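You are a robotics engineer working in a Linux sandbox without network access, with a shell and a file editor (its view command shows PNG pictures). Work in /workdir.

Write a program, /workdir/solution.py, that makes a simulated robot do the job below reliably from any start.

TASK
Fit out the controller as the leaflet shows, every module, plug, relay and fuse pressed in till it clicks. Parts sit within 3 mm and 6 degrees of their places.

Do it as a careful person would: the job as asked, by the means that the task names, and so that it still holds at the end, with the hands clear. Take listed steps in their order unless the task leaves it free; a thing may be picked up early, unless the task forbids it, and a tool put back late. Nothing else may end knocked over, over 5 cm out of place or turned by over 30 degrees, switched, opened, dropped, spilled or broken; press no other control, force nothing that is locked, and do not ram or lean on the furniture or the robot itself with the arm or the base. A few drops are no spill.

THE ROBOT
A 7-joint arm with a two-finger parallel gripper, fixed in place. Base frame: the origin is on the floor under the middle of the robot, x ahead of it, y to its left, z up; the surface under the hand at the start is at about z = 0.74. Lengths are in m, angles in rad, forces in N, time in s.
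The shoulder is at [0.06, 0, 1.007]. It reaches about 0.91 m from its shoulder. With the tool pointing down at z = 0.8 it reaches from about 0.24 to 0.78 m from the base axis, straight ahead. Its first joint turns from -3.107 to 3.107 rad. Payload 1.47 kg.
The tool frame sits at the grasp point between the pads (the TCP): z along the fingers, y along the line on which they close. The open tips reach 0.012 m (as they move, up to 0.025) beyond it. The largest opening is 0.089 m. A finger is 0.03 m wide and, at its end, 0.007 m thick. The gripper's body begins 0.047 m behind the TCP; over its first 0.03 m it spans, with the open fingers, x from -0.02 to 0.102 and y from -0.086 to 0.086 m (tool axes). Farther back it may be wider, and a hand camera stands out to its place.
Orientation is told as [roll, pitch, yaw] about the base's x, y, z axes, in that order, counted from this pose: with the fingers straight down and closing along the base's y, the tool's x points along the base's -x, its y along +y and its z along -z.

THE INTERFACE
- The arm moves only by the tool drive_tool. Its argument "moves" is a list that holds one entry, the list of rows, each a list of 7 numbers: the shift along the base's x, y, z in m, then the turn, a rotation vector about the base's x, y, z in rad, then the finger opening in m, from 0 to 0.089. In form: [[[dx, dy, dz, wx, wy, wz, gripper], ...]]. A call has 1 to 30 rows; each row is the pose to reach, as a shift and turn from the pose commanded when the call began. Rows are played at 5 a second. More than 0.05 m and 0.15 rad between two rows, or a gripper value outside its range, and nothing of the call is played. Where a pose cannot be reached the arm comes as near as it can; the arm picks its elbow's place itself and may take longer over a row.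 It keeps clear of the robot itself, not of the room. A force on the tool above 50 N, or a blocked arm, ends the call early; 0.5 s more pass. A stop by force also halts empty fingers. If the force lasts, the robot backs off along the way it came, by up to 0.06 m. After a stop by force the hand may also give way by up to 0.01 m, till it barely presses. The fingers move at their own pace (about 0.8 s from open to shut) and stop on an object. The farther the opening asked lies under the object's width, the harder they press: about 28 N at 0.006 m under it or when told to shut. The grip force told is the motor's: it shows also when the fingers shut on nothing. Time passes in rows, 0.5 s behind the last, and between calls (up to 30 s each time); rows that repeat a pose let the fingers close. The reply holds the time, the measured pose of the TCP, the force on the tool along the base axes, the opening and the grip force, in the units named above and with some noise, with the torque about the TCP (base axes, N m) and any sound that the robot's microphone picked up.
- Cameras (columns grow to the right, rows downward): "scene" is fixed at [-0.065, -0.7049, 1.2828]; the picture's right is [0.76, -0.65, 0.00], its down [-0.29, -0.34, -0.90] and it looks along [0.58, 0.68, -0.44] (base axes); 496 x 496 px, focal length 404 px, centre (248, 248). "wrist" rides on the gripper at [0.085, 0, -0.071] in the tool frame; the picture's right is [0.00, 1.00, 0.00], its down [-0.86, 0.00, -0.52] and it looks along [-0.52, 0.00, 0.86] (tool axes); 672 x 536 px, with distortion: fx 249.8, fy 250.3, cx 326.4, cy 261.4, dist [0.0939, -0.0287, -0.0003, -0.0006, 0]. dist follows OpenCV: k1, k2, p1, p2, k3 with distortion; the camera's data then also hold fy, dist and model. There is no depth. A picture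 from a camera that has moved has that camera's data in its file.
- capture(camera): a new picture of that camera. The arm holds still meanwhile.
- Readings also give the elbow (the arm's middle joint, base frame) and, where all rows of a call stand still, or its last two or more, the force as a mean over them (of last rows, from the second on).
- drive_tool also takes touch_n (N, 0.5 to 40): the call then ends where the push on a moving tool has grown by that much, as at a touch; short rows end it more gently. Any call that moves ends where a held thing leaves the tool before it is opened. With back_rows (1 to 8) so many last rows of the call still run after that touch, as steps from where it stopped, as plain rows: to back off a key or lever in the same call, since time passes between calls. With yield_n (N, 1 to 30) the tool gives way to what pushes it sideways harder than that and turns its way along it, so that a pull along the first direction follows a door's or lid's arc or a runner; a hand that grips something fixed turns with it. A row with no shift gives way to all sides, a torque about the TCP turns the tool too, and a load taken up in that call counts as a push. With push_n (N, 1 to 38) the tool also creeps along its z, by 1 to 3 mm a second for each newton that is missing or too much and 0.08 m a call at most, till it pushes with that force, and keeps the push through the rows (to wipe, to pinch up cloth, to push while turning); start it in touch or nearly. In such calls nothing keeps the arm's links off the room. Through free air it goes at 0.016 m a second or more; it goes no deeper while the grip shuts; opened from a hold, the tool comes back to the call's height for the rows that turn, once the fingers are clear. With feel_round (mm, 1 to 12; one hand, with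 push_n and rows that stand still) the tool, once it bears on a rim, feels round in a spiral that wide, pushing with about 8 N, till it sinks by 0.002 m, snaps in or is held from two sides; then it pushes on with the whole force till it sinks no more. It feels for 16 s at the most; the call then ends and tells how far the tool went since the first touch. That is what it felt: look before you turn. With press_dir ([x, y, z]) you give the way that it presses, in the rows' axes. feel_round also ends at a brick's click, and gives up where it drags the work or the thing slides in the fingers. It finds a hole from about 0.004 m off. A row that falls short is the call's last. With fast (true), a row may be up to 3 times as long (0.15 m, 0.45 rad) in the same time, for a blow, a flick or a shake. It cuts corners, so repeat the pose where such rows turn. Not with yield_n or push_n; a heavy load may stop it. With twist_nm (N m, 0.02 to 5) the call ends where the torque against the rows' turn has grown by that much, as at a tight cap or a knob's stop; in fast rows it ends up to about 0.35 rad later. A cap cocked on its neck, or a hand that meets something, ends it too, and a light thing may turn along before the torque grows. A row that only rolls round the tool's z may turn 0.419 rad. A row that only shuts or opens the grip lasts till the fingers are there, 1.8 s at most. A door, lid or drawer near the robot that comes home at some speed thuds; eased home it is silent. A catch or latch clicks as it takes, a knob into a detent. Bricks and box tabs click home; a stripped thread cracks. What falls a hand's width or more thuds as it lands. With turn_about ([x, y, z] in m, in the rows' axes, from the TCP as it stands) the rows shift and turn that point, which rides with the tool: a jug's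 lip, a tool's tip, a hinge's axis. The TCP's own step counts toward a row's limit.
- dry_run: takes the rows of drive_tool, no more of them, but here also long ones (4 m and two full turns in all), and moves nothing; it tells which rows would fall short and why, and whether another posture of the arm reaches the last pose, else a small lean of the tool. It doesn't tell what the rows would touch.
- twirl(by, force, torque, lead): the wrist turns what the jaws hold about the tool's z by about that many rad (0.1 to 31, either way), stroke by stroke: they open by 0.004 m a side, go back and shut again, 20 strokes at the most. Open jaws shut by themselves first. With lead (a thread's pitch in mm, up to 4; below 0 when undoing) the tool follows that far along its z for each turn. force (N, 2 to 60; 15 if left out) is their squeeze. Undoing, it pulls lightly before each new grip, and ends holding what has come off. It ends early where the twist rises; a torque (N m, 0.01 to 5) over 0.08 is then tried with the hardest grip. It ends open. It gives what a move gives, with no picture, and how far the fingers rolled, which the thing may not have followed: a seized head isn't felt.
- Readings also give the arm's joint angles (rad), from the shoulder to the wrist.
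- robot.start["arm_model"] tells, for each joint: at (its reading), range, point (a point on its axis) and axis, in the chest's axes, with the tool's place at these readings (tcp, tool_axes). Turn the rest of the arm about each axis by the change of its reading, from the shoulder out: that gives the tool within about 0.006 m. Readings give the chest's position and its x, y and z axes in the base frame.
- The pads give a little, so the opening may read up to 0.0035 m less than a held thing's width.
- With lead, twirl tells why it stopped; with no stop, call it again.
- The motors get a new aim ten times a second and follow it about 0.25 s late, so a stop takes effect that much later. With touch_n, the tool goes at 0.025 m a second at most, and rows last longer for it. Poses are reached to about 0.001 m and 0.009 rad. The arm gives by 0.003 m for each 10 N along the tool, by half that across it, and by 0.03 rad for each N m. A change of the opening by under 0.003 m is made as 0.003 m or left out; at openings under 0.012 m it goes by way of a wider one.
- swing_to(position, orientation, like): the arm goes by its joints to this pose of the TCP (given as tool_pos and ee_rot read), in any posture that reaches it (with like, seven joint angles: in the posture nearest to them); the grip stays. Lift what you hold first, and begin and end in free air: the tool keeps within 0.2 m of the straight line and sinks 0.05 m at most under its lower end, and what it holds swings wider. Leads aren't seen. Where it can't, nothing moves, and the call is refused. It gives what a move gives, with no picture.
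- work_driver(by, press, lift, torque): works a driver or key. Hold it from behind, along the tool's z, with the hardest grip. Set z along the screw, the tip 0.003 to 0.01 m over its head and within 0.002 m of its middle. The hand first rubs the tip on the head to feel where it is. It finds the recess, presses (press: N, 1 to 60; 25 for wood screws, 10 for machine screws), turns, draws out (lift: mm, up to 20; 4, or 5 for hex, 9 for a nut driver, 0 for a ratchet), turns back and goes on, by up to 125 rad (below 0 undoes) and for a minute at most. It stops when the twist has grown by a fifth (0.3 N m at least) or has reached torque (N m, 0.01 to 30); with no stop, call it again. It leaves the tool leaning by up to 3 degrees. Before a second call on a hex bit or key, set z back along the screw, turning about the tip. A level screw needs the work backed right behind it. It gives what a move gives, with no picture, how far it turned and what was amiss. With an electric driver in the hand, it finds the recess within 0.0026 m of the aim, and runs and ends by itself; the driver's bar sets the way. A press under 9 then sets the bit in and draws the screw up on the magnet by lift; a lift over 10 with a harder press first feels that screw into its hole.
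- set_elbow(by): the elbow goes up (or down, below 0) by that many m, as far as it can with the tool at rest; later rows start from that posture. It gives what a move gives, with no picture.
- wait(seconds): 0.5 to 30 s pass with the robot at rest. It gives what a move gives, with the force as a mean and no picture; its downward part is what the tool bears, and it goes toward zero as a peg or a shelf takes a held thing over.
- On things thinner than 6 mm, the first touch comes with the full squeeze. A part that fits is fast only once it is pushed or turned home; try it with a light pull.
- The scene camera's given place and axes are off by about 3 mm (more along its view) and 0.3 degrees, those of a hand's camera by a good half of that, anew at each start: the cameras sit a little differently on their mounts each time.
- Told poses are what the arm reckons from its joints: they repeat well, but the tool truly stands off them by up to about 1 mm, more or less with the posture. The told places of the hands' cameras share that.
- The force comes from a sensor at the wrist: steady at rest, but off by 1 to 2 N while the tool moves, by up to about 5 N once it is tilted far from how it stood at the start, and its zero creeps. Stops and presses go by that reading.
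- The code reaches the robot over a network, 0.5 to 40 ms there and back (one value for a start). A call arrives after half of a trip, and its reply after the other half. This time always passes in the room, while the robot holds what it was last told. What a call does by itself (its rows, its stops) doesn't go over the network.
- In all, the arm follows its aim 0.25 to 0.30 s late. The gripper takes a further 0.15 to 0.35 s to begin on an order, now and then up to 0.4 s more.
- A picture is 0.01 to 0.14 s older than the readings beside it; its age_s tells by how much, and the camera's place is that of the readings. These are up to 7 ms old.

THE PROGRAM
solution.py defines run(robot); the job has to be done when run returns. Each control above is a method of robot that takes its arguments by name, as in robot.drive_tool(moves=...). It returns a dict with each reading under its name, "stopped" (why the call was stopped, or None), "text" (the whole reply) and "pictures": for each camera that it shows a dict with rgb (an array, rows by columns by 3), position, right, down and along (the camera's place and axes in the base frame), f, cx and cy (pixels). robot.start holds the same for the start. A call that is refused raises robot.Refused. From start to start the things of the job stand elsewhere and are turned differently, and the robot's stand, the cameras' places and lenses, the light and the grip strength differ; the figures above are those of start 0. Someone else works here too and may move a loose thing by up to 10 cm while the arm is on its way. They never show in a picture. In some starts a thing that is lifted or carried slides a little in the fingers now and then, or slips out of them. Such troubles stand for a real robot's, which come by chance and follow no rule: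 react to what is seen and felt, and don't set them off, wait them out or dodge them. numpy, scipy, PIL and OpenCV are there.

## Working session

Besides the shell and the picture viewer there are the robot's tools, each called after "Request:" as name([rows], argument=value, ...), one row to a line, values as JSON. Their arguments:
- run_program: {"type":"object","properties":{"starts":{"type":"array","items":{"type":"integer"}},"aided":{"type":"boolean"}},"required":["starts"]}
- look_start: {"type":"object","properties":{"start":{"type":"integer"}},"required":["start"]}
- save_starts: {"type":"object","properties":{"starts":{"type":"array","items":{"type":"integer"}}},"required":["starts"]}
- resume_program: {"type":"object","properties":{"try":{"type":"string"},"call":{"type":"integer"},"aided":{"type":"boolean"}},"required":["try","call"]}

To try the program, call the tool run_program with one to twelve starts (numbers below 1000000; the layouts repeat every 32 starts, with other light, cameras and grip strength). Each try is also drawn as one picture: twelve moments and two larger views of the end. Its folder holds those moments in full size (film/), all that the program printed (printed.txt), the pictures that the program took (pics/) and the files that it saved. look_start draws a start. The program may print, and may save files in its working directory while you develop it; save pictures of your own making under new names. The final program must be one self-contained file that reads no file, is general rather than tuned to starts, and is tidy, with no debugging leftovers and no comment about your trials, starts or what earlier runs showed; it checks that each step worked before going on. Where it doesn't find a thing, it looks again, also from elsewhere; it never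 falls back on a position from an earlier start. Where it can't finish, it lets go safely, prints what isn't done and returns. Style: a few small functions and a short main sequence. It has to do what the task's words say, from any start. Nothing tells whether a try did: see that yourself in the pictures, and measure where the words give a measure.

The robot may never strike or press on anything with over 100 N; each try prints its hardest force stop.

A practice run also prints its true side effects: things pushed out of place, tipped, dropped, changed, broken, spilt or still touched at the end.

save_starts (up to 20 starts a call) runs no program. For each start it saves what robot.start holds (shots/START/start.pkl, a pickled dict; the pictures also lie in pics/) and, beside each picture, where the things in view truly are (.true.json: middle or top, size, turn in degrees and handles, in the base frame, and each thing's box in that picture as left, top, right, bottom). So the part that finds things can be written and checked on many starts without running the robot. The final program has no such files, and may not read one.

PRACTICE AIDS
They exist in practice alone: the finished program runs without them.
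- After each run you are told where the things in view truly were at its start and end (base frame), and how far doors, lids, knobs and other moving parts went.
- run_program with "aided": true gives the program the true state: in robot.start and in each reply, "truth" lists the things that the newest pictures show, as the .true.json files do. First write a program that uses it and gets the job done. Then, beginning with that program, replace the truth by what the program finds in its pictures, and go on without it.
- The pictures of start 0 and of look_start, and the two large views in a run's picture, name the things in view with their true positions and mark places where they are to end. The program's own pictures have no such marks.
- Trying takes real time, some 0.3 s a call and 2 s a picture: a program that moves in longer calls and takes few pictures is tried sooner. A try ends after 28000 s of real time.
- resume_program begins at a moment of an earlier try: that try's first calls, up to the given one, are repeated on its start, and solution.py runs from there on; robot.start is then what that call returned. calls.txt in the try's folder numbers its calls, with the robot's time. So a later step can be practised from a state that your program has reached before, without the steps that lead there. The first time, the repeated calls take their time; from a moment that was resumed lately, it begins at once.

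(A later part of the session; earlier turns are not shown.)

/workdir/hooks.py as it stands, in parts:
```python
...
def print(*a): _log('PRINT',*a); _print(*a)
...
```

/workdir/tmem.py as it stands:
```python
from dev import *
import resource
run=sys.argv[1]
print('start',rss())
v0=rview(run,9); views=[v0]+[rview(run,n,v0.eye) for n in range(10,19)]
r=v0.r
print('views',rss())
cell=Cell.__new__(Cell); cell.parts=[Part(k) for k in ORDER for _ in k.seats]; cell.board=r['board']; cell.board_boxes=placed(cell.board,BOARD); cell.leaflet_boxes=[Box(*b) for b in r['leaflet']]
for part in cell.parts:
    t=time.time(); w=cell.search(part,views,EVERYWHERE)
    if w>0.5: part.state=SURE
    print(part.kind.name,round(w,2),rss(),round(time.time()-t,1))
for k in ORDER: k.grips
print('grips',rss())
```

Request:
run_program(starts=[67,68,69,70,71,72,73,74,75,76,77,78], aided=true)

```text
start 67: the program ran to its end; ended at 904 s after 570 calls; force stops 0; side effects: none; picture: runs/024_start67/film.png
truly, at the start (base frame, m): grey power module middle [0.793, 0.364, 0.771], turned -70.0 degrees; orange supply plug middle [0.474, -0.224, 0.753], turned -87.0 degrees; black processor module middle [0.679, -0.231, 0.771], turned -90.0 degrees; purple memory key middle [0.524, 0.431, 0.753], turned -99.0 degrees; blue input module middle [0.671, 0.362, 0.771], turned -61.0 degrees; blue terminal plug middle [0.458, 0.287, 0.753], turned -96.0 degrees; red output module middle [0.789, -0.426, 0.771], turned -126.0 degrees; red terminal plug middle [0.669, -0.329, 0.753], turned -89.0 degrees; yellow analogue module middle [0.751, -0.336, 0.771], turned -55.0 degrees; yellow terminal plug middle [0.492, -0.272, 0.753], turned -91.0 degrees; green bus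 module middle [0.695, 0.229, 0.771], turned -112.0 degrees; green terminal plug middle [0.591, 0.22, 0.753], turned -112.0 degrees; plug-in relay middle [0.412, 0.339, 0.758], turned -123.0 degrees; plug-in relay middle [0.465, -0.179, 0.758], turned -58.0 degrees; plug-in relay middle [0.418, 0.239, 0.758], turned -114.0 degrees; plug-in relay middle [0.475, -0.33, 0.758], turned -112.0 degrees
truly, at the end (base frame, m): grey power module middle [0.646, 0.116, 0.787], turned -90.0 degrees; orange supply plug middle [0.628, 0.116, 0.825], turned -90.0 degrees; black processor module middle [0.645, 0.048, 0.787], turned -90.0 degrees; purple memory key middle [0.628, 0.048, 0.825], turned -90.0 degrees; blue input module middle [0.646, -0.01, 0.788], turned -90.0 degrees; blue terminal plug middle [0.628, -0.009, 0.825], turned -90.0 degrees; red output module middle [0.645, -0.062, 0.788], turned -90.0 degrees; red terminal plug middle [0.627, -0.062, 0.825], turned -90.0 degrees; yellow analogue module middle [0.646, -0.114, 0.787], turned -90.0 degrees; yellow terminal plug middle [0.628, -0.114, 0.825], turned -90.0 degrees; green bus module middle [0.646, -0.166, 0.787], turned -90.0 degrees; green terminal plug middle [0.628, -0.166, 0.825], turned -90.0 degrees; plug-in relay middle [0.539, -0.052, 0.776], turned -90.0 degrees; plug-in relay middle [0.539, 0.04, 0.776], turned -89.0 degrees; plug-in relay middle [0.539, 0.132, 0.776], turned -90.0 degrees; plug-in relay middle [0.539, -0.006, 0.776], turned -90.0 degrees
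All parts are fitted.

start 68: the program ran to its end; ended at 1031 s after 670 calls; force stops 0; side effects: none; picture: runs/024_start68/film.png
truly, at the start (base frame, m): grey power module middle [0.793, 0.293, 0.771], turned -68.0 degrees; orange supply plug middle [0.552, -0.305, 0.753], turned -112.0 degrees; black processor module middle [0.744, -0.268, 0.771], turned -93.0 degrees; purple memory key middle [0.516, 0.345, 0.753], turned -117.0 degrees; blue input module middle [0.68, 0.3, 0.771], turned -113.0 degrees; blue terminal plug middle [0.512, 0.292, 0.753], turned -66.0 degrees; red output module middle [0.71, -0.469, 0.771], turned -63.0 degrees; red terminal plug middle [0.465, -0.314, 0.753], turned -59.0 degrees; yellow analogue module middle [0.764, -0.37, 0.771], turned -56.0 degrees; yellow terminal plug middle [0.616, -0.324, 0.753], turned -65.0 degrees; green bus module middle [0.676, 0.213, 0.771], turned -78.0 degrees; green terminal plug middle [0.506, 0.201, 0.753], turned -64.0 degrees; plug-in relay middle [0.404, 0.392, 0.758], turned -77.0 degrees; plug-in relay middle [0.446, -0.163, 0.758], turned -79.0 degrees; plug-in relay middle [0.409, 0.321, 0.758], turned -45.0 degrees; plug-in relay middle [0.599, -0.231, 0.758], turned -112.0 degrees
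truly, at the end (base frame, m): grey power module middle [0.646, 0.116, 0.787], turned -90.0 degrees; orange supply plug middle [0.628, 0.116, 0.825], turned -90.0 degrees; black processor module middle [0.646, 0.048, 0.787], turned -90.0 degrees; purple memory key middle [0.628, 0.048, 0.825], turned -90.0 degrees; blue input module middle [0.646, -0.01, 0.787], turned -90.0 degrees; blue terminal plug middle [0.628, -0.01, 0.825], turned -90.0 degrees; red output module middle [0.646, -0.062, 0.788], turned -90.0 degrees; red terminal plug middle [0.628, -0.062, 0.825], turned -90.0 degrees; yellow analogue module middle [0.646, -0.114, 0.787], turned -90.0 degrees; yellow terminal plug middle [0.628, -0.114, 0.825], turned -90.0 degrees; green bus module middle [0.646, -0.166, 0.787], turned -90.0 degrees; green terminal plug middle [0.628, -0.166, 0.825], turned -90.0 degrees; plug-in relay middle [0.539, -0.052, 0.776], turned -90.0 degrees; plug-in relay middle [0.539, 0.086, 0.776], turned -90.0 degrees; plug-in relay middle [0.539, -0.006, 0.776], turned -90.0 degrees; plug-in relay middle [0.539, 0.04, 0.776], turned -90.0 degrees
output module: it slipped out of the fingers
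relay: the fingers did not shut on it squarely
All parts are fitted.

start 69: the program ran to its end; ended at 843 s after 558 calls; force stops 0; side effects: none; picture: runs/024_start69/film.png
truly, at the start (base frame, m): grey power module middle [0.735, 0.401, 0.771], turned -96.0 degrees; orange supply plug middle [0.48, -0.157, 0.753], turned -58.0 degrees; black processor module middle [0.677, -0.246, 0.771], turned -87.0 degrees; purple memory key middle [0.525, 0.434, 0.753], turned -120.0 degrees; blue input module middle [0.78, 0.235, 0.771], turned -86.0 degrees; blue terminal plug middle [0.513, 0.248, 0.753], turned -124.0 degrees; red output module middle [0.777, -0.44, 0.771], turned -49.0 degrees; red terminal plug middle [0.587, -0.399, 0.753], turned -101.0 degrees; yellow analogue module middle [0.674, -0.307, 0.771], turned -100.0 degrees; yellow terminal plug middle [0.446, -0.326, 0.753], turned -117.0 degrees; green bus module middle [0.674, 0.219, 0.771], turned -90.0 degrees; green terminal plug middle [0.595, 0.255, 0.753], turned -127.0 degrees; plug-in relay middle [0.398, 0.355, 0.758], turned -91.0 degrees; plug-in relay middle [0.444, -0.206, 0.758], turned -89.0 degrees; plug-in relay middle [0.458, 0.329, 0.758], turned -107.0 degrees; plug-in relay middle [0.639, -0.4, 0.758], turned -119.0 degrees
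truly, at the end (base frame, m): grey power module middle [0.646, 0.116, 0.787], turned -90.0 degrees; orange supply plug middle [0.628, 0.116, 0.825], turned -90.0 degrees; black processor module middle [0.646, 0.048, 0.787], turned -90.0 degrees; purple memory key middle [0.628, 0.048, 0.825], turned -90.0 degrees; blue input module middle [0.646, -0.01, 0.787], turned -90.0 degrees; blue terminal plug middle [0.628, -0.01, 0.825], turned -90.0 degrees; red output module middle [0.646, -0.062, 0.788], turned -90.0 degrees; red terminal plug middle [0.628, -0.061, 0.825], turned -90.0 degrees; yellow analogue module middle [0.646, -0.114, 0.787], turned -90.0 degrees; yellow terminal plug middle [0.628, -0.114, 0.825], turned -90.0 degrees; green bus module middle [0.646, -0.166, 0.787], turned -90.0 degrees; green terminal plug middle [0.628, -0.166, 0.825], turned -90.0 degrees; plug-in relay middle [0.539, -0.006, 0.776], turned -89.0 degrees; plug-in relay middle [0.539, 0.04, 0.776], turned -90.0 degrees; plug-in relay middle [0.539, 0.086, 0.776], turned -90.0 degrees; plug-in relay middle [0.539, -0.052, 0.776], turned -89.0 degrees
All parts are fitted.

start 70: the program ran to its end; ended at 839 s after 556 calls; force stops 0; side effects: none; picture: runs/024_start70/film.png
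truly, at the start (base frame, m): grey power module middle [0.812, 0.338, 0.771], turned -46.0 degrees; orange supply plug middle [0.463, -0.27, 0.753], turned -84.0 degrees; black processor module middle [0.675, -0.254, 0.771], turned -121.0 degrees; purple memory key middle [0.544, 0.452, 0.753], turned -116.0 degrees; blue input module middle [0.678, 0.319, 0.771], turned -102.0 degrees; blue terminal plug middle [0.505, 0.303, 0.753], turned -113.0 degrees; red output module middle [0.663, -0.48, 0.771], turned -92.0 degrees; red terminal plug middle [0.448, -0.341, 0.753], turned -125.0 degrees; yellow analogue module middle [0.711, -0.386, 0.771], turned -102.0 degrees; yellow terminal plug middle [0.653, -0.324, 0.753], turned -113.0 degrees; green bus module middle [0.67, 0.208, 0.771], turned -66.0 degrees; green terminal plug middle [0.526, 0.213, 0.753], turned -72.0 degrees; plug-in relay middle [0.408, 0.381, 0.758], turned -69.0 degrees; plug-in relay middle [0.465, -0.157, 0.758], turned -106.0 degrees; plug-in relay middle [0.4, 0.191, 0.758], turned -91.0 degrees; plug-in relay middle [0.626, -0.374, 0.758], turned -90.0 degrees
truly, at the end (base frame, m): grey power module middle [0.646, 0.116, 0.787], turned -90.0 degrees; orange supply plug middle [0.628, 0.116, 0.825], turned -90.0 degrees; black processor module middle [0.646, 0.048, 0.787], turned -90.0 degrees; purple memory key middle [0.628, 0.048, 0.825], turned -90.0 degrees; blue input module middle [0.646, -0.01, 0.787], turned -90.0 degrees; blue terminal plug middle [0.628, -0.01, 0.825], turned -90.0 degrees; red output module middle [0.645, -0.062, 0.788], turned -90.0 degrees; red terminal plug middle [0.627, -0.062, 0.825], turned -89.0 degrees; yellow analogue module middle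 [0.646, -0.114, 0.787], turned -90.0 degrees; yellow terminal plug middle [0.628, -0.114, 0.825], turned -90.0 degrees; green bus module middle [0.646, -0.166, 0.787], turned -90.0 degrees; green terminal plug middle [0.628, -0.166, 0.825], turned -90.0 degrees; plug-in relay middle [0.539, -0.052, 0.776], turned -90.0 degrees; plug-in relay middle [0.539, 0.04, 0.776], turned -90.0 degrees; plug-in relay middle [0.539, 0.086, 0.776], turned -89.0 degrees; plug-in relay middle [0.539, -0.006, 0.776], turned -90.0 degrees
All parts are fitted.

start 71: the program ran to its end; ended at 1010 s after 682 calls; force stops 0; side effects: none; picture: runs/024_start71/film.png
truly, at the start (base frame, m): grey power module middle [0.767, 0.406, 0.771], turned -73.0 degrees; orange supply plug middle [0.617, -0.255, 0.753], turned -91.0 degrees; black processor module middle [0.695, -0.27, 0.771], turned -84.0 degrees; purple memory key middle [0.512, 0.408, 0.753], turned -90.0 degrees; blue input module middle [0.669, 0.306, 0.771], turned -117.0 degrees; blue terminal plug middle [0.546, 0.306, 0.753], turned -89.0 degrees; red output module middle [0.753, -0.425, 0.771], turned -73.0 degrees; red terminal plug middle [0.522, -0.26, 0.753], turned -109.0 degrees; yellow analogue module middle [0.717, -0.341, 0.771], turned -104.0 degrees; yellow terminal plug middle [0.462, -0.319, 0.753], turned -106.0 degrees; green bus module middle [0.694, 0.217, 0.771], turned -61.0 degrees; green terminal plug middle [0.527, 0.201, 0.753], turned -70.0 degrees; plug-in relay middle [0.459, 0.394, 0.758], turned -101.0 degrees; plug-in relay middle [0.467, -0.145, 0.758], turned -63.0 degrees; plug-in relay middle [0.451, 0.176, 0.758], turned -122.0 degrees; plug-in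 relay middle [0.468, -0.251, 0.758], turned -119.0 degrees
truly, at the end (base frame, m): grey power module middle [0.646, 0.116, 0.787], turned -90.0 degrees; orange supply plug middle [0.628, 0.116, 0.825], turned -90.0 degrees; black processor module middle [0.646, 0.048, 0.787], turned -90.0 degrees; purple memory key middle [0.628, 0.048, 0.825], turned -90.0 degrees; blue input module middle [0.646, -0.01, 0.787], turned -90.0 degrees; blue terminal plug middle [0.628, -0.01, 0.825], turned -90.0 degrees; red output module middle [0.646, -0.062, 0.787], turned -90.0 degrees; red terminal plug middle [0.628, -0.062, 0.825], turned -91.0 degrees; yellow analogue module middle [0.646, -0.114, 0.787], turned -90.0 degrees; yellow terminal plug middle [0.628, -0.114, 0.825], turned -90.0 degrees; green bus module middle [0.646, -0.166, 0.787], turned -90.0 degrees; green terminal plug middle [0.628, -0.166, 0.825], turned -90.0 degrees; plug-in relay middle [0.539, -0.052, 0.776], turned -90.0 degrees; plug-in relay middle [0.539, 0.04, 0.776], turned -90.0 degrees; plug-in relay middle [0.539, 0.086, 0.776], turned -90.0 degrees; plug-in relay middle [0.539, -0.006, 0.776], turned -89.0 degrees
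bus module: it slipped out of the fingers
yellow plug: it slipped out of the fingers
relay: the fingers did not shut on it squarely
All parts are fitted.

start 72: the program ran to its end; ended at 904 s after 587 calls; force stops 1, the hardest at 50 N; side effects: none; picture: runs/024_start72/film.png
truly, at the start (base frame, m): grey power module middle [0.702, 0.369, 0.771], turned -88.0 degrees; orange supply plug middle [0.555, -0.245, 0.753], turned -93.0 degrees; black processor module middle [0.758, -0.266, 0.771], turned -56.0 degrees; purple memory key middle [0.497, 0.421, 0.753], turned -116.0 degrees; blue input module middle [0.674, 0.294, 0.771], turned -102.0 degrees; blue terminal plug middle [0.464, 0.248, 0.753], turned -67.0 degrees; red output module middle [0.781, -0.428, 0.771], turned -49.0 degrees; red terminal plug middle [0.637, -0.418, 0.753], turned -84.0 degrees; yellow analogue module middle [0.675, -0.356, 0.771], turned -71.0 degrees; yellow terminal plug middle [0.46, -0.2, 0.753], turned -119.0 degrees; green bus module middle [0.653, 0.194, 0.771], turned -79.0 degrees; green terminal plug middle [0.574, 0.261, 0.753], turned -52.0 degrees; plug-in relay middle [0.45, 0.341, 0.758], turned -57.0 degrees; plug-in relay middle [0.466, -0.271, 0.758], turned -116.0 degrees; plug-in relay middle [0.471, 0.18, 0.758], turned -48.0 degrees; plug-in relay middle [0.395, -0.236, 0.758], turned -76.0 degrees
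truly, at the end (base frame, m): grey power module middle [0.646, 0.116, 0.787], turned -90.0 degrees; orange supply plug middle [0.628, 0.116, 0.825], turned -90.0 degrees; black processor module middle [0.646, 0.048, 0.787], turned -90.0 degrees; purple memory key middle [0.628, 0.048, 0.825], turned -90.0 degrees; blue input module middle [0.646, -0.01, 0.787], turned -90.0 degrees; blue terminal plug middle [0.628, -0.01, 0.825], turned -90.0 degrees; red output module middle [0.646, -0.062, 0.787], turned -90.0 degrees; red terminal plug middle [0.628, -0.062, 0.825], turned -90.0 degrees; yellow analogue module middle [0.646, -0.114, 0.787], turned -90.0 degrees; yellow terminal plug middle [0.628, -0.114, 0.825], turned -90.0 degrees; green bus module middle [0.646, -0.166, 0.788], turned -90.0 degrees; green terminal plug middle [0.628, -0.166, 0.825], turned -90.0 degrees; plug-in relay middle [0.539, -0.052, 0.776], turned -90.0 degrees; plug-in relay middle [0.539, -0.006, 0.776], turned -90.0 degrees; plug-in relay middle [0.539, 0.132, 0.776], turned -90.0 degrees; plug-in relay middle [0.539, 0.04, 0.776], turned -89.0 degrees
relay: the fingers did not shut on it squarely
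All parts are fitted.

start 73: the program ran to its end; ended at 972 s after 618 calls; force stops 0; side effects: none; picture: runs/024_start73/film.png
truly, at the start (base frame, m): grey power module middle [0.705, 0.402, 0.771], turned -114.0 degrees; orange supply plug middle [0.466, -0.188, 0.753], turned -112.0 degrees; black processor module middle [0.715, -0.254, 0.771], turned -84.0 degrees; purple memory key middle [0.486, 0.414, 0.753], turned -100.0 degrees; blue input module middle [0.711, 0.292, 0.771], turned -85.0 degrees; blue terminal plug middle [0.533, 0.292, 0.753], turned -74.0 degrees; red output module middle [0.782, -0.409, 0.771], turned -92.0 degrees; red terminal plug middle [0.452, -0.391, 0.753], turned -127.0 degrees; yellow analogue module middle [0.747, -0.336, 0.771], turned -88.0 degrees; yellow terminal plug middle [0.653, -0.306, 0.753], turned -86.0 degrees; green bus module middle [0.722, 0.194, 0.771], turned -77.0 degrees; green terminal plug middle [0.492, 0.218, 0.753], turned -121.0 degrees; plug-in relay middle [0.393, 0.264, 0.758], turned -105.0 degrees; plug-in relay middle [0.478, -0.282, 0.758], turned -77.0 degrees; plug-in relay middle [0.639, 0.235, 0.758], turned -111.0 degrees; plug-in relay middle [0.374, -0.314, 0.758], turned -58.0 degrees
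truly, at the end (base frame, m): grey power module middle [0.646, 0.116, 0.787], turned -90.0 degrees; orange supply plug middle [0.628, 0.116, 0.825], turned -90.0 degrees; black processor module middle [0.646, 0.048, 0.788], turned -90.0 degrees; purple memory key middle [0.628, 0.048, 0.825], turned -90.0 degrees; blue input module middle [0.646, -0.01, 0.787], turned -90.0 degrees; blue terminal plug middle [0.628, -0.01, 0.825], turned -90.0 degrees; red output module middle [0.646, -0.062, 0.787], turned -90.0 degrees; red terminal plug middle [0.628, -0.062, 0.825], turned -90.0 degrees; yellow analogue module middle [0.646, -0.114, 0.787], turned -90.0 degrees; yellow terminal plug middle [0.628, -0.114, 0.825], turned -90.0 degrees; green bus module middle [0.646, -0.166, 0.787], turned -90.0 degrees; green terminal plug middle [0.628, -0.166, 0.825], turned -90.0 degrees; plug-in relay middle [0.539, 0.04, 0.776], turned -90.0 degrees; plug-in relay middle [0.539, -0.006, 0.776], turned -90.0 degrees; plug-in relay middle [0.539, 0.086, 0.776], turned -90.0 degrees; plug-in relay middle [0.539, -0.052, 0.776], turned -90.0 degrees
supply plug: the fingers did not shut on it squarely
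All parts are fitted.

start 74: the program ran to its end; ended at 840 s after 561 calls; force stops 1, the hardest at 50 N; side effects: none; picture: runs/024_start74/film.png
truly, at the start (base frame, m): grey power module middle [0.609, 0.46, 0.771], turned -96.0 degrees; orange supply plug middle [0.613, -0.221, 0.753], turned -82.0 degrees; black processor module middle [0.733, -0.28, 0.771], turned -78.0 degrees; purple memory key middle [0.619, 0.349, 0.753], turned -81.0 degrees; blue input module middle [0.717, 0.291, 0.771], turned -85.0 degrees; blue terminal plug middle [0.532, 0.277, 0.753], turned -120.0 degrees; red output module middle [0.674, -0.449, 0.771], turned -52.0 degrees; red terminal plug middle [0.666, -0.345, 0.753], turned -111.0 degrees; yellow analogue module middle [0.797, -0.349, 0.771], turned -95.0 degrees; yellow terminal plug middle [0.543, -0.225, 0.753], turned -109.0 degrees; green bus module middle [0.692, 0.188, 0.771], turned -88.0 degrees; green terminal plug middle [0.567, 0.18, 0.753], turned -92.0 degrees; plug-in relay middle [0.437, 0.272, 0.758], turned -84.0 degrees; plug-in relay middle [0.421, -0.282, 0.758], turned -111.0 degrees; plug-in relay middle [0.441, 0.211, 0.758], turned -100.0 degrees; plug-in relay middle [0.466, -0.341, 0.758], turned -126.0 degrees
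truly, at the end (base frame, m): grey power module middle [0.646, 0.116, 0.787], turned -90.0 degrees; orange supply plug middle [0.628, 0.116, 0.825], turned -90.0 degrees; black processor module middle [0.646, 0.048, 0.787], turned -90.0 degrees; purple memory key middle [0.628, 0.048, 0.825], turned -90.0 degrees; blue input module middle [0.646, -0.01, 0.787], turned -90.0 degrees; blue terminal plug middle [0.628, -0.01, 0.825], turned -90.0 degrees; red output module middle [0.646, -0.062, 0.787], turned -90.0 degrees; red terminal plug middle [0.628, -0.062, 0.825], turned -90.0 degrees; yellow analogue module middle [0.646, -0.114, 0.787], turned -90.0 degrees; yellow terminal plug middle [0.628, -0.114, 0.825], turned -90.0 degrees; green bus module middle [0.646, -0.166, 0.787], turned -90.0 degrees; green terminal plug middle [0.628, -0.166, 0.825], turned -91.0 degrees; plug-in relay middle [0.539, 0.04, 0.776], turned -90.0 degrees; plug-in relay middle [0.539, -0.006, 0.776], turned -90.0 degrees; plug-in relay middle [0.539, 0.132, 0.776], turned -90.0 degrees; plug-in relay middle [0.539, -0.052, 0.776], turned -90.0 degrees
All parts are fitted.

start 75: the program did not end by itself; ended at 53 s after 55 calls; force stops 0; side effects: none; picture: runs/024_start75/film.png
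truly, at the start (base frame, m): grey power module middle [0.726, 0.434, 0.771], turned -110.0 degrees; orange supply plug middle [0.603, -0.307, 0.753], turned -71.0 degrees; black processor module middle [0.782, -0.264, 0.771], turned -63.0 degrees; purple memory key middle [0.551, 0.28, 0.753], turned -116.0 degrees; blue input module middle [0.788, 0.306, 0.771], turned -121.0 degrees; blue terminal plug middle [0.606, 0.269, 0.753], turned -93.0 degrees; red output module middle [0.683, -0.45, 0.771], turned -67.0 degrees; red terminal plug middle [0.587, -0.367, 0.753], turned -103.0 degrees; yellow analogue module middle [0.68, -0.343, 0.771], turned -76.0 degrees; yellow terminal plug middle [0.657, -0.229, 0.753], turned -77.0 degrees; green bus module middle [0.669, 0.198, 0.771], turned -76.0 degrees; green terminal plug middle [0.536, 0.244, 0.753], turned -93.0 degrees; plug-in relay middle [0.624, 0.401, 0.758], turned -117.0 degrees; plug-in relay middle [0.507, -0.231, 0.758], turned -117.0 degrees; plug-in relay middle [0.378, 0.241, 0.758], turned -59.0 degrees; plug-in relay middle [0.423, -0.337, 0.758], turned -76.0 degrees
truly, at the end (base frame, m): grey power module middle [0.726, 0.434, 0.771], turned -110.0 degrees; orange supply plug middle [0.603, -0.307, 0.753], turned -71.0 degrees; black processor module middle [0.782, -0.264, 0.771], turned -63.0 degrees; purple memory key middle [0.551, 0.28, 0.753], turned -116.0 degrees; blue input module middle [0.788, 0.306, 0.771], turned -121.0 degrees; blue terminal plug middle [0.606, 0.269, 0.753], turned -93.0 degrees; red output module middle [0.683, -0.45, 0.771], turned -67.0 degrees; red terminal plug middle [0.587, -0.367, 0.753], turned -103.0 degrees; yellow analogue module middle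 [0.68, -0.343, 0.771], turned -76.0 degrees; yellow terminal plug middle [0.657, -0.229, 0.753], turned -77.0 degrees; green bus module middle [0.669, 0.198, 0.771], turned -76.0 degrees; green terminal plug middle [0.536, 0.244, 0.753], turned -93.0 degrees; plug-in relay middle [0.624, 0.401, 0.758], turned -117.0 degrees; plug-in relay middle [0.507, -0.231, 0.758], turned -117.0 degrees; plug-in relay middle [0.378, 0.241, 0.758], turned -59.0 degrees; plug-in relay middle [0.423, -0.337, 0.758], turned -76.0 degrees

start 76: the program ran to its end; ended at 942 s after 600 calls; force stops 0; side effects: none; picture: runs/024_start76/film.png
truly, at the start (base frame, m): grey power module middle [0.755, 0.391, 0.771], turned -75.0 degrees; orange supply plug middle [0.48, -0.142, 0.753], turned -61.0 degrees; black processor module middle [0.71, -0.228, 0.771], turned -68.0 degrees; blue input module middle [0.801, 0.262, 0.771], turned -82.0 degrees; blue terminal plug middle [0.522, 0.241, 0.753], turned -69.0 degrees; red output module middle [0.715, -0.423, 0.771], turned -64.0 degrees; red terminal plug middle [0.522, -0.333, 0.753], turned -79.0 degrees; yellow analogue module middle [0.659, -0.341, 0.771], turned -100.0 degrees; yellow terminal plug middle [0.471, -0.221, 0.753], turned -79.0 degrees; green bus module middle [0.69, 0.222, 0.771], turned -88.0 degrees; green terminal plug middle [0.475, 0.123, 0.753], turned -117.0 degrees; plug-in relay middle [0.448, 0.259, 0.758], turned -130.0 degrees; plug-in relay middle [0.414, -0.178, 0.758], turned -58.0 degrees; plug-in relay middle [0.635, 0.288, 0.758], turned -51.0 degrees; plug-in relay middle [0.39, -0.256, 0.758], turned -116.0 degrees; plug-in relay middle [0.423, 0.15, 0.758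], turned -107.0 degrees
truly, at the end (base frame, m): grey power module middle [0.646, 0.116, 0.787], turned -90.0 degrees; orange supply plug middle [0.628, 0.116, 0.825], turned -90.0 degrees; black processor module middle [0.646, 0.048, 0.787], turned -90.0 degrees; purple memory key middle [0.628, 0.048, 0.825], turned -89.0 degrees; blue input module middle [0.646, -0.01, 0.787], turned -90.0 degrees; blue terminal plug middle [0.628, -0.01, 0.825], turned -90.0 degrees; red output module middle [0.646, -0.062, 0.787], turned -90.0 degrees; red terminal plug middle [0.628, -0.062, 0.825], turned -90.0 degrees; yellow analogue module middle [0.646, -0.114, 0.788], turned -90.0 degrees; yellow terminal plug middle [0.628, -0.114, 0.825], turned -90.0 degrees; green bus module middle [0.646, -0.166, 0.787], turned -90.0 degrees; green terminal plug middle [0.628, -0.166, 0.825], turned -90.0 degrees; plug-in relay middle [0.539, 0.086, 0.776], turned -90.0 degrees; plug-in relay middle [0.539, 0.04, 0.776], turned -90.0 degrees; plug-in relay middle [0.539, -0.052, 0.776], turned -90.0 degrees; plug-in relay middle [0.539, -0.006, 0.776], turned -90.0 degrees
yellow plug: the fingers did not shut on it squarely
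All parts are fitted.

start 77: the program ran to its end; ended at 880 s after 575 calls; force stops 1, the hardest at 50 N; side effects: none; picture: runs/024_start77/film.png
truly, at the start (base frame, m): grey power module middle [0.761, 0.41, 0.771], turned -63.0 degrees; orange supply plug middle [0.522, -0.282, 0.753], turned -53.0 degrees; black processor module middle [0.72, -0.248, 0.771], turned -98.0 degrees; purple memory key middle [0.586, 0.342, 0.753], turned -58.0 degrees; blue input module middle [0.726, 0.316, 0.771], turned -116.0 degrees; blue terminal plug middle [0.499, 0.3, 0.753], turned -73.0 degrees; red output module middle [0.726, -0.423, 0.771], turned -108.0 degrees; red terminal plug middle [0.444, -0.364, 0.753], turned -132.0 degrees; yellow analogue module middle [0.686, -0.354, 0.771], turned -86.0 degrees; yellow terminal plug middle [0.44, -0.282, 0.753], turned -100.0 degrees; green bus module middle [0.67, 0.231, 0.771], turned -117.0 degrees; green terminal plug middle [0.492, 0.226, 0.753], turned -111.0 degrees; plug-in relay middle [0.639, 0.39, 0.758], turned -126.0 degrees; plug-in relay middle [0.642, -0.247, 0.758], turned -108.0 degrees; plug-in relay middle [0.4, 0.287, 0.758], turned -58.0 degrees; plug-in relay middle [0.505, -0.233, 0.758], turned -77.0 degrees
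truly, at the end (base frame, m): grey power module middle [0.646, 0.116, 0.787], turned -90.0 degrees; orange supply plug middle [0.628, 0.116, 0.825], turned -90.0 degrees; black processor module middle [0.646, 0.048, 0.787], turned -90.0 degrees; purple memory key middle [0.628, 0.048, 0.825], turned -90.0 degrees; blue input module middle [0.646, -0.01, 0.787], turned -90.0 degrees; blue terminal plug middle [0.628, -0.01, 0.825], turned -90.0 degrees; red output module middle [0.646, -0.062, 0.787], turned -90.0 degrees; red terminal plug middle [0.628, -0.062, 0.825], turned -90.0 degrees; yellow analogue module middle [0.646, -0.114, 0.787], turned -90.0 degrees; yellow terminal plug middle [0.628, -0.114, 0.825], turned -90.0 degrees; green bus module middle [0.646, -0.166, 0.787], turned -90.0 degrees; green terminal plug middle [0.628, -0.166, 0.825], turned -90.0 degrees; plug-in relay middle [0.539, -0.052, 0.776], turned -90.0 degrees; plug-in relay middle [0.539, -0.006, 0.776], turned -90.0 degrees; plug-in relay middle [0.539, 0.086, 0.776], turned -90.0 degrees; plug-in relay middle [0.539, 0.04, 0.776], turned -90.0 degrees
All parts are fitted.

start 78: the program ran to its end; ended at 933 s after 573 calls; force stops 0; side effects: none; picture: runs/024_start78/film.png
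truly, at the start (base frame, m): grey power module middle [0.656, 0.419, 0.771], turned -56.0 degrees; orange supply plug middle [0.535, -0.257, 0.753], turned -91.0 degrees; black processor module middle [0.693, -0.256, 0.771], turned -93.0 degrees; purple memory key middle [0.455, 0.367, 0.753], turned -120.0 degrees; blue input module middle [0.669, 0.32, 0.771], turned -92.0 degrees; blue terminal plug middle [0.493, 0.19, 0.753], turned -122.0 degrees; red output module middle [0.717, -0.438, 0.771], turned -85.0 degrees; red terminal plug middle [0.465, -0.328, 0.753], turned -82.0 degrees; yellow analogue module middle [0.671, -0.333, 0.771], turned -88.0 degrees; yellow terminal plug middle [0.52, -0.331, 0.753], turned -57.0 degrees; green bus module middle [0.663, 0.246, 0.771], turned -63.0 degrees; green terminal plug middle [0.582, 0.21, 0.753], turned -80.0 degrees; plug-in relay middle [0.45, 0.411, 0.758], turned -120.0 degrees; plug-in relay middle [0.383, -0.205, 0.758], turned -54.0 degrees; plug-in relay middle [0.525, 0.332, 0.758], turned -86.0 degrees; plug-in relay middle [0.483, -0.246, 0.758], turned -69.0 degrees
truly, at the end (base frame, m): grey power module middle [0.646, 0.116, 0.787], turned -90.0 degrees; orange supply plug middle [0.628, 0.116, 0.825], turned -90.0 degrees; black processor module middle [0.646, 0.048, 0.787], turned -90.0 degrees; purple memory key middle [0.628, 0.048, 0.825], turned -90.0 degrees; blue input module middle [0.645, -0.01, 0.788], turned -90.0 degrees; blue terminal plug middle [0.628, -0.01, 0.825], turned -90.0 degrees; red output module middle [0.646, -0.062, 0.787], turned -90.0 degrees; red terminal plug middle [0.628, -0.062, 0.825], turned -90.0 degrees; yellow analogue module middle [0.646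, -0.114, 0.787], turned -90.0 degrees; yellow terminal plug middle [0.628, -0.114, 0.825], turned -90.0 degrees; green bus module middle [0.646, -0.166, 0.787], turned -90.0 degrees; green terminal plug middle [0.628, -0.166, 0.825], turned -90.0 degrees; plug-in relay middle [0.539, -0.052, 0.776], turned -90.0 degrees; plug-in relay middle [0.539, 0.04, 0.776], turned -90.0 degrees; plug-in relay middle [0.539, 0.086, 0.776], turned -90.0 degrees; plug-in relay middle [0.539, -0.006, 0.776], turned -90.0 degrees
All parts are fitted.
```

```bash
cd /workdir; ls runs/024_start75 | head -40; cat runs/024_start75/printed.txt; tail -5 runs/024_start75/log.txt | cut -c1-200; tail -3 runs/024_start75/calls.txt; dmesg 2>/dev/null | tail -8 | cut -c1-250; rm -rf runs/*/pics; for s in 72 74 77; do echo == $s; grep -n -B6 -A5 "50 N\|force on the tool\|above" runs/024_start$s/log.txt | sed 's/  */ /g' | cut -c1-210 | head -24; done
```

```text
calls.txt
film
film.png
log.txt
p001.pkl
p002.pkl
p003.pkl
p004.pkl
p005.pkl
p006.pkl
p007.pkl
p008.pkl
p009.pkl
p010.pkl
p011.pkl
p012.pkl
p013.pkl
p014.pkl
p015.pkl
p016.pkl
p017.pkl
p018.pkl
pics
printed.txt
solution.py
[53|77|p18]  find yellow plug [9, 10, 11, 12, 13, 14, 15, 16, 17, 18] region [0.589, -0.007, 0.339] 0.89 [ 658.  -229.2  753. ] yaw13 up[0.0, 0.0, 1.0]  ERR[ 1.  -0.2  0. ] dyaw-0 tilt0
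[53|79|p18]  find green plug [9, 10, 11, 12, 13, 14, 15, 16, 17, 18] region [0.589, -0.007, 0.339] 0.76 [537.5 243.8 753. ] yaw-3 up[0.0, 0.0, 1.0]  ERR[ 1.5 -0.2  0. ] dyaw0 tilt0
[53|82|p18]  find relay [9, 10, 11, 12, 13, 14, 15, 16, 17, 18] region [0.589, -0.007, 0.339] 0.64 [ 508.2 -231.5  758. ] yaw-27 up[0.0, 0.0, 1.0]  ERR[ 1.2 -0.5  0. ] dyaw-0 tilt0
[53|89|p18]  find relay [9, 10, 11, 12, 13, 14, 15, 16, 17, 18] region [0.589, -0.007, 0.339] 0.67 [ 423.9 -337.   758. ] yaw14 up[0.0, 0.0, 1.0]  ERR[ 0.9 -0.   0. ] dyaw-0 tilt0
[53|96|p18]  find relay [9, 10, 11, 12, 13, 14, 15, 16, 17, 18] region [0.589, -0.007, 0.339] 0.74 [480.1 267.5 758. ] yaw-143 up[0.0, 0.0, 1.0]  ERR[102.1  26.5   0. ] dyaw-174 tilt0
53 51.6 s swing_to
54 52.6 s wait
55 52.6 s capture
== 72
182-[713|654|p71] press {'slant': 0.42} snaps 0 went [-0.8 0.2 -0.7] [0.2 2.3 2.5]
183-[714|655|p71] MOVE relay seat from [ 467.1 -271.8 758.2] yaw-26 up[0.0, 0.0, 1.0] axis 1 lean 5 twist -0.1 tip [ 0.3 0. -4. ]
184-[718|658|p72] refine relay [0.59, 0.8] moved [ 0.4 -0.1 0.1] ERR[ 1.5 -0.9 0.4] dyaw1 tilt0 
185-[724|663|p73] held (array([-0.1, 0.9, -0. ]), [0.17, 0.55], ' ERR[ 1.4 0.1 -0.6] dyaw0 tilt0')
186-[724|663|p73] gripped 0.0221 27.9
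187-[728|668|p74] slide 1.0 [-0.6 0. -0.3] [ 0. -0.8 -0. ] ERR[ 0.7 0.5 -0.6] dyaw0 tilt0
188:[732|672|p74] reply ['stopped in row 2: the force on the tool passed its limit at 50 N (the readings are from after the stop); the c']
189-[732|672|p74] drive fell short [-1.5 -0.7 6.1] [ 0.2 -0.1 0.1] [-0.6 0.5 0.7] stopped in row 2: th
190-[740|680|p74] press {'feel_round': 5} snaps 1 went [-1.3 -1. -6.3] [-0.4 0.9 0.4]
191-[747|685|p74] drive fell short [-0.1 -0. 6. ] [ 0. -0.2 0.2] [-0.3 0.5 -0.1] stopped in row 2: th
192-[751|688|p74] press {'slant': 0.42} snaps 0 went [ 0.4 0.1 -1.4] [0.3 1.3 2.8]
193-[752|690|p74] MOVE relay seat from [451.4 341.8 758.5] yaw34 up[0.0, 0.0, 1.0] axis 1 lean 5 twist 0.1 tip [ 0.3 0. -4. ]
== 74
113-[430|424|p45] MOVE red plug seat from [ 667. -344.4 752.5] yaw-21 up[0.0, 0.0, 1.0] axis 1 lean 0 twist -0.2 tip [-0. 0. -2.]
114-[435|427|p46] refine red plug [0.83, 0.94] moved [-0.8 -0. -0.3] ERR[ 0.2 0.5 -0.8] dyaw1 tilt0 
115-[442|432|p47] held (array([ 0. , 1.5, -0. ]), [0.56, 0.42], ' ERR[ 0.2 1.1 -0.8] dyaw1 tilt0')
116-[442|432|p47] gripped 0.016 27.8
117-[446|436|p48] slide 1.0 [-0.8 -0. -0.6] [ 0. -0.3 -0. ] ERR[-0.8 1.3 -1.1] dyaw-0 tilt0
118-[450|440|p48] drive fell short [-0.1 0.1 4.7] [-0.1 0.3 -0.2] [0.2 0.7 0. ] stopped in row 2: th
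119:[452|442|p48] reply ['stopped in row 6: the force on the tool passed its limit at 50 N (the readings are from after the stop); the c']
120-[452|442|p48] press {'feel_round': 5} snaps 0 went [-1.6 -0.2 -0.3] [-0.7 0.6 2. ]
121-[455|446|p49] slide 1.0 [-0.4 -0. 0.3] [ 0. -0. -0.] ERR[-0.9 0.6 -0.6] dyaw-0 tilt0
122-[458|448|p49] drive fell short [-1.4 -0.2 6.9] [-0.2 -0.2 -0.2] [-0.5 0.7 0.7] stopped in row 2: th
123-[461|451|p49] press {'feel_round': 5} snaps 1 went [ 0.1 0. -7.9] [0.1 0.7 0.6]
124-[468|456|p49] drive fell short [ 0. -0.1 2.9] [-0.3 0. -0.2] [0.7 0.6 0.4] stopped in row 2: th
== 77
165-[625|580|p62] held (array([-0.1, -0.8, -0. ]), [0.14, 0.6], ' ERR[ 0.2 -0.6 -0.8] dyaw-0 tilt0')
166-[625|580|p62] gripped 0.0221 27.9
167-[629|584|p63] slide 1.0 [-0.3 -0. -0.1] [-0. -0.5 0. ] ERR[-0.2 -0.9 -0.2] dyaw0 tilt0
168-[632|587|p63] drive fell short [-0.4 0.3 8.2] [-0.1 0. 0.1] [-4.6 1.7 9.9] stopped in row 1: th
169-[649|607|p63] press {'feel_round': 5} snaps 0 went [-3.8 2.7 -4. ] [ 7.9 -0.5 4.3]
170-[654|613|p64] slide 1.0 [-0.2 -0. -0.1] [-0. -0.6 0. ] ERR[ 0.5 -0.7 0.1] dyaw0 tilt0
171:[657|615|p64] reply ['stopped in row 2: the force on the tool passed its limit at 50 N (the readings are from after the stop); the c']
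172-[657|615|p64] drive fell short [-0.4 0.6 6.8] [0.1 0.5 0.3] [-1.8 0.6 2.3] stopped in row 2: th
173-[674|634|p64] press {'feel_round': 5} snaps 0 went [-2. 1.3 -2.9] [ 8.7 -0.7 3.2]
174-[678|639|p65] slide 1.0 [-0.3 -0. 0.4] [-0. -0. 0.] ERR[ 0.6 -0.5 -0.4] dyaw-0 tilt0
175-[681|641|p65] drive fell short [-0.5 0.4 8.1] [0.1 0.3 0. ] [-2.1 1.5 1.1] stopped in row 1: th
176-[684|644|p65] press {'feel_round': 5} snaps 1 went [-0.5 0. -8. ] [-0.4 0.6 1.1]
```

```bash
cd /workdir && export OMP_NUM_THREADS=1 OPENBLAS_NUM_THREADS=1 && python3 tmem.py 024_start74 | tr '\n' ';'; python3 -c "
import resource
r=lambda:resource.getrusage(0).ru_maxrss//1024
import numpy; print(r())
import cv2; print(r())
from scipy.spatial.transform import Rotation; print(r())
from scipy.optimize import least_squares; print(r())
from scipy import ndimage; print(r())"; grep -n ndimage src/*
```

```text
start (95, 97);views (118, 118);power module 0.68 (329, 331) 1.2;processor module 0.69 (360, 359) 0.8;input module 0.72 (365, 384) 0.8;output module 0.75 (392, 392) 1.2;analogue module 0.74 (392, 420) 0.7;bus module 0.75 (392, 422) 0.8;supply plug 0.64 (392, 424) 0.7;memory key 0.66 (392, 424) 0.6;blue plug 0.85 (392, 424) 0.6;red plug 0.83 (392, 425) 0.7;yellow plug 0.86 (393, 426) 0.8;green plug 0.72 (393, 427) 0.8;relay 0.7 (365, 505) 0.8;relay 0.64 (365, 506) 0.6;relay 0.71 (365, 507) 0.7;relay 0.68 (365, 508) 0.6;relay 0.66 (365, 509) 1.5;1 A fuse 0.63 (370, 509) 0.7;2 A fuse 0.61 (370, 509) 0.7;4 A fuse 0.65 (370, 509) 0.7;grips (419, 594);27
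42
77
89
90
src/10_model.py:13:from scipy import ndimage
```

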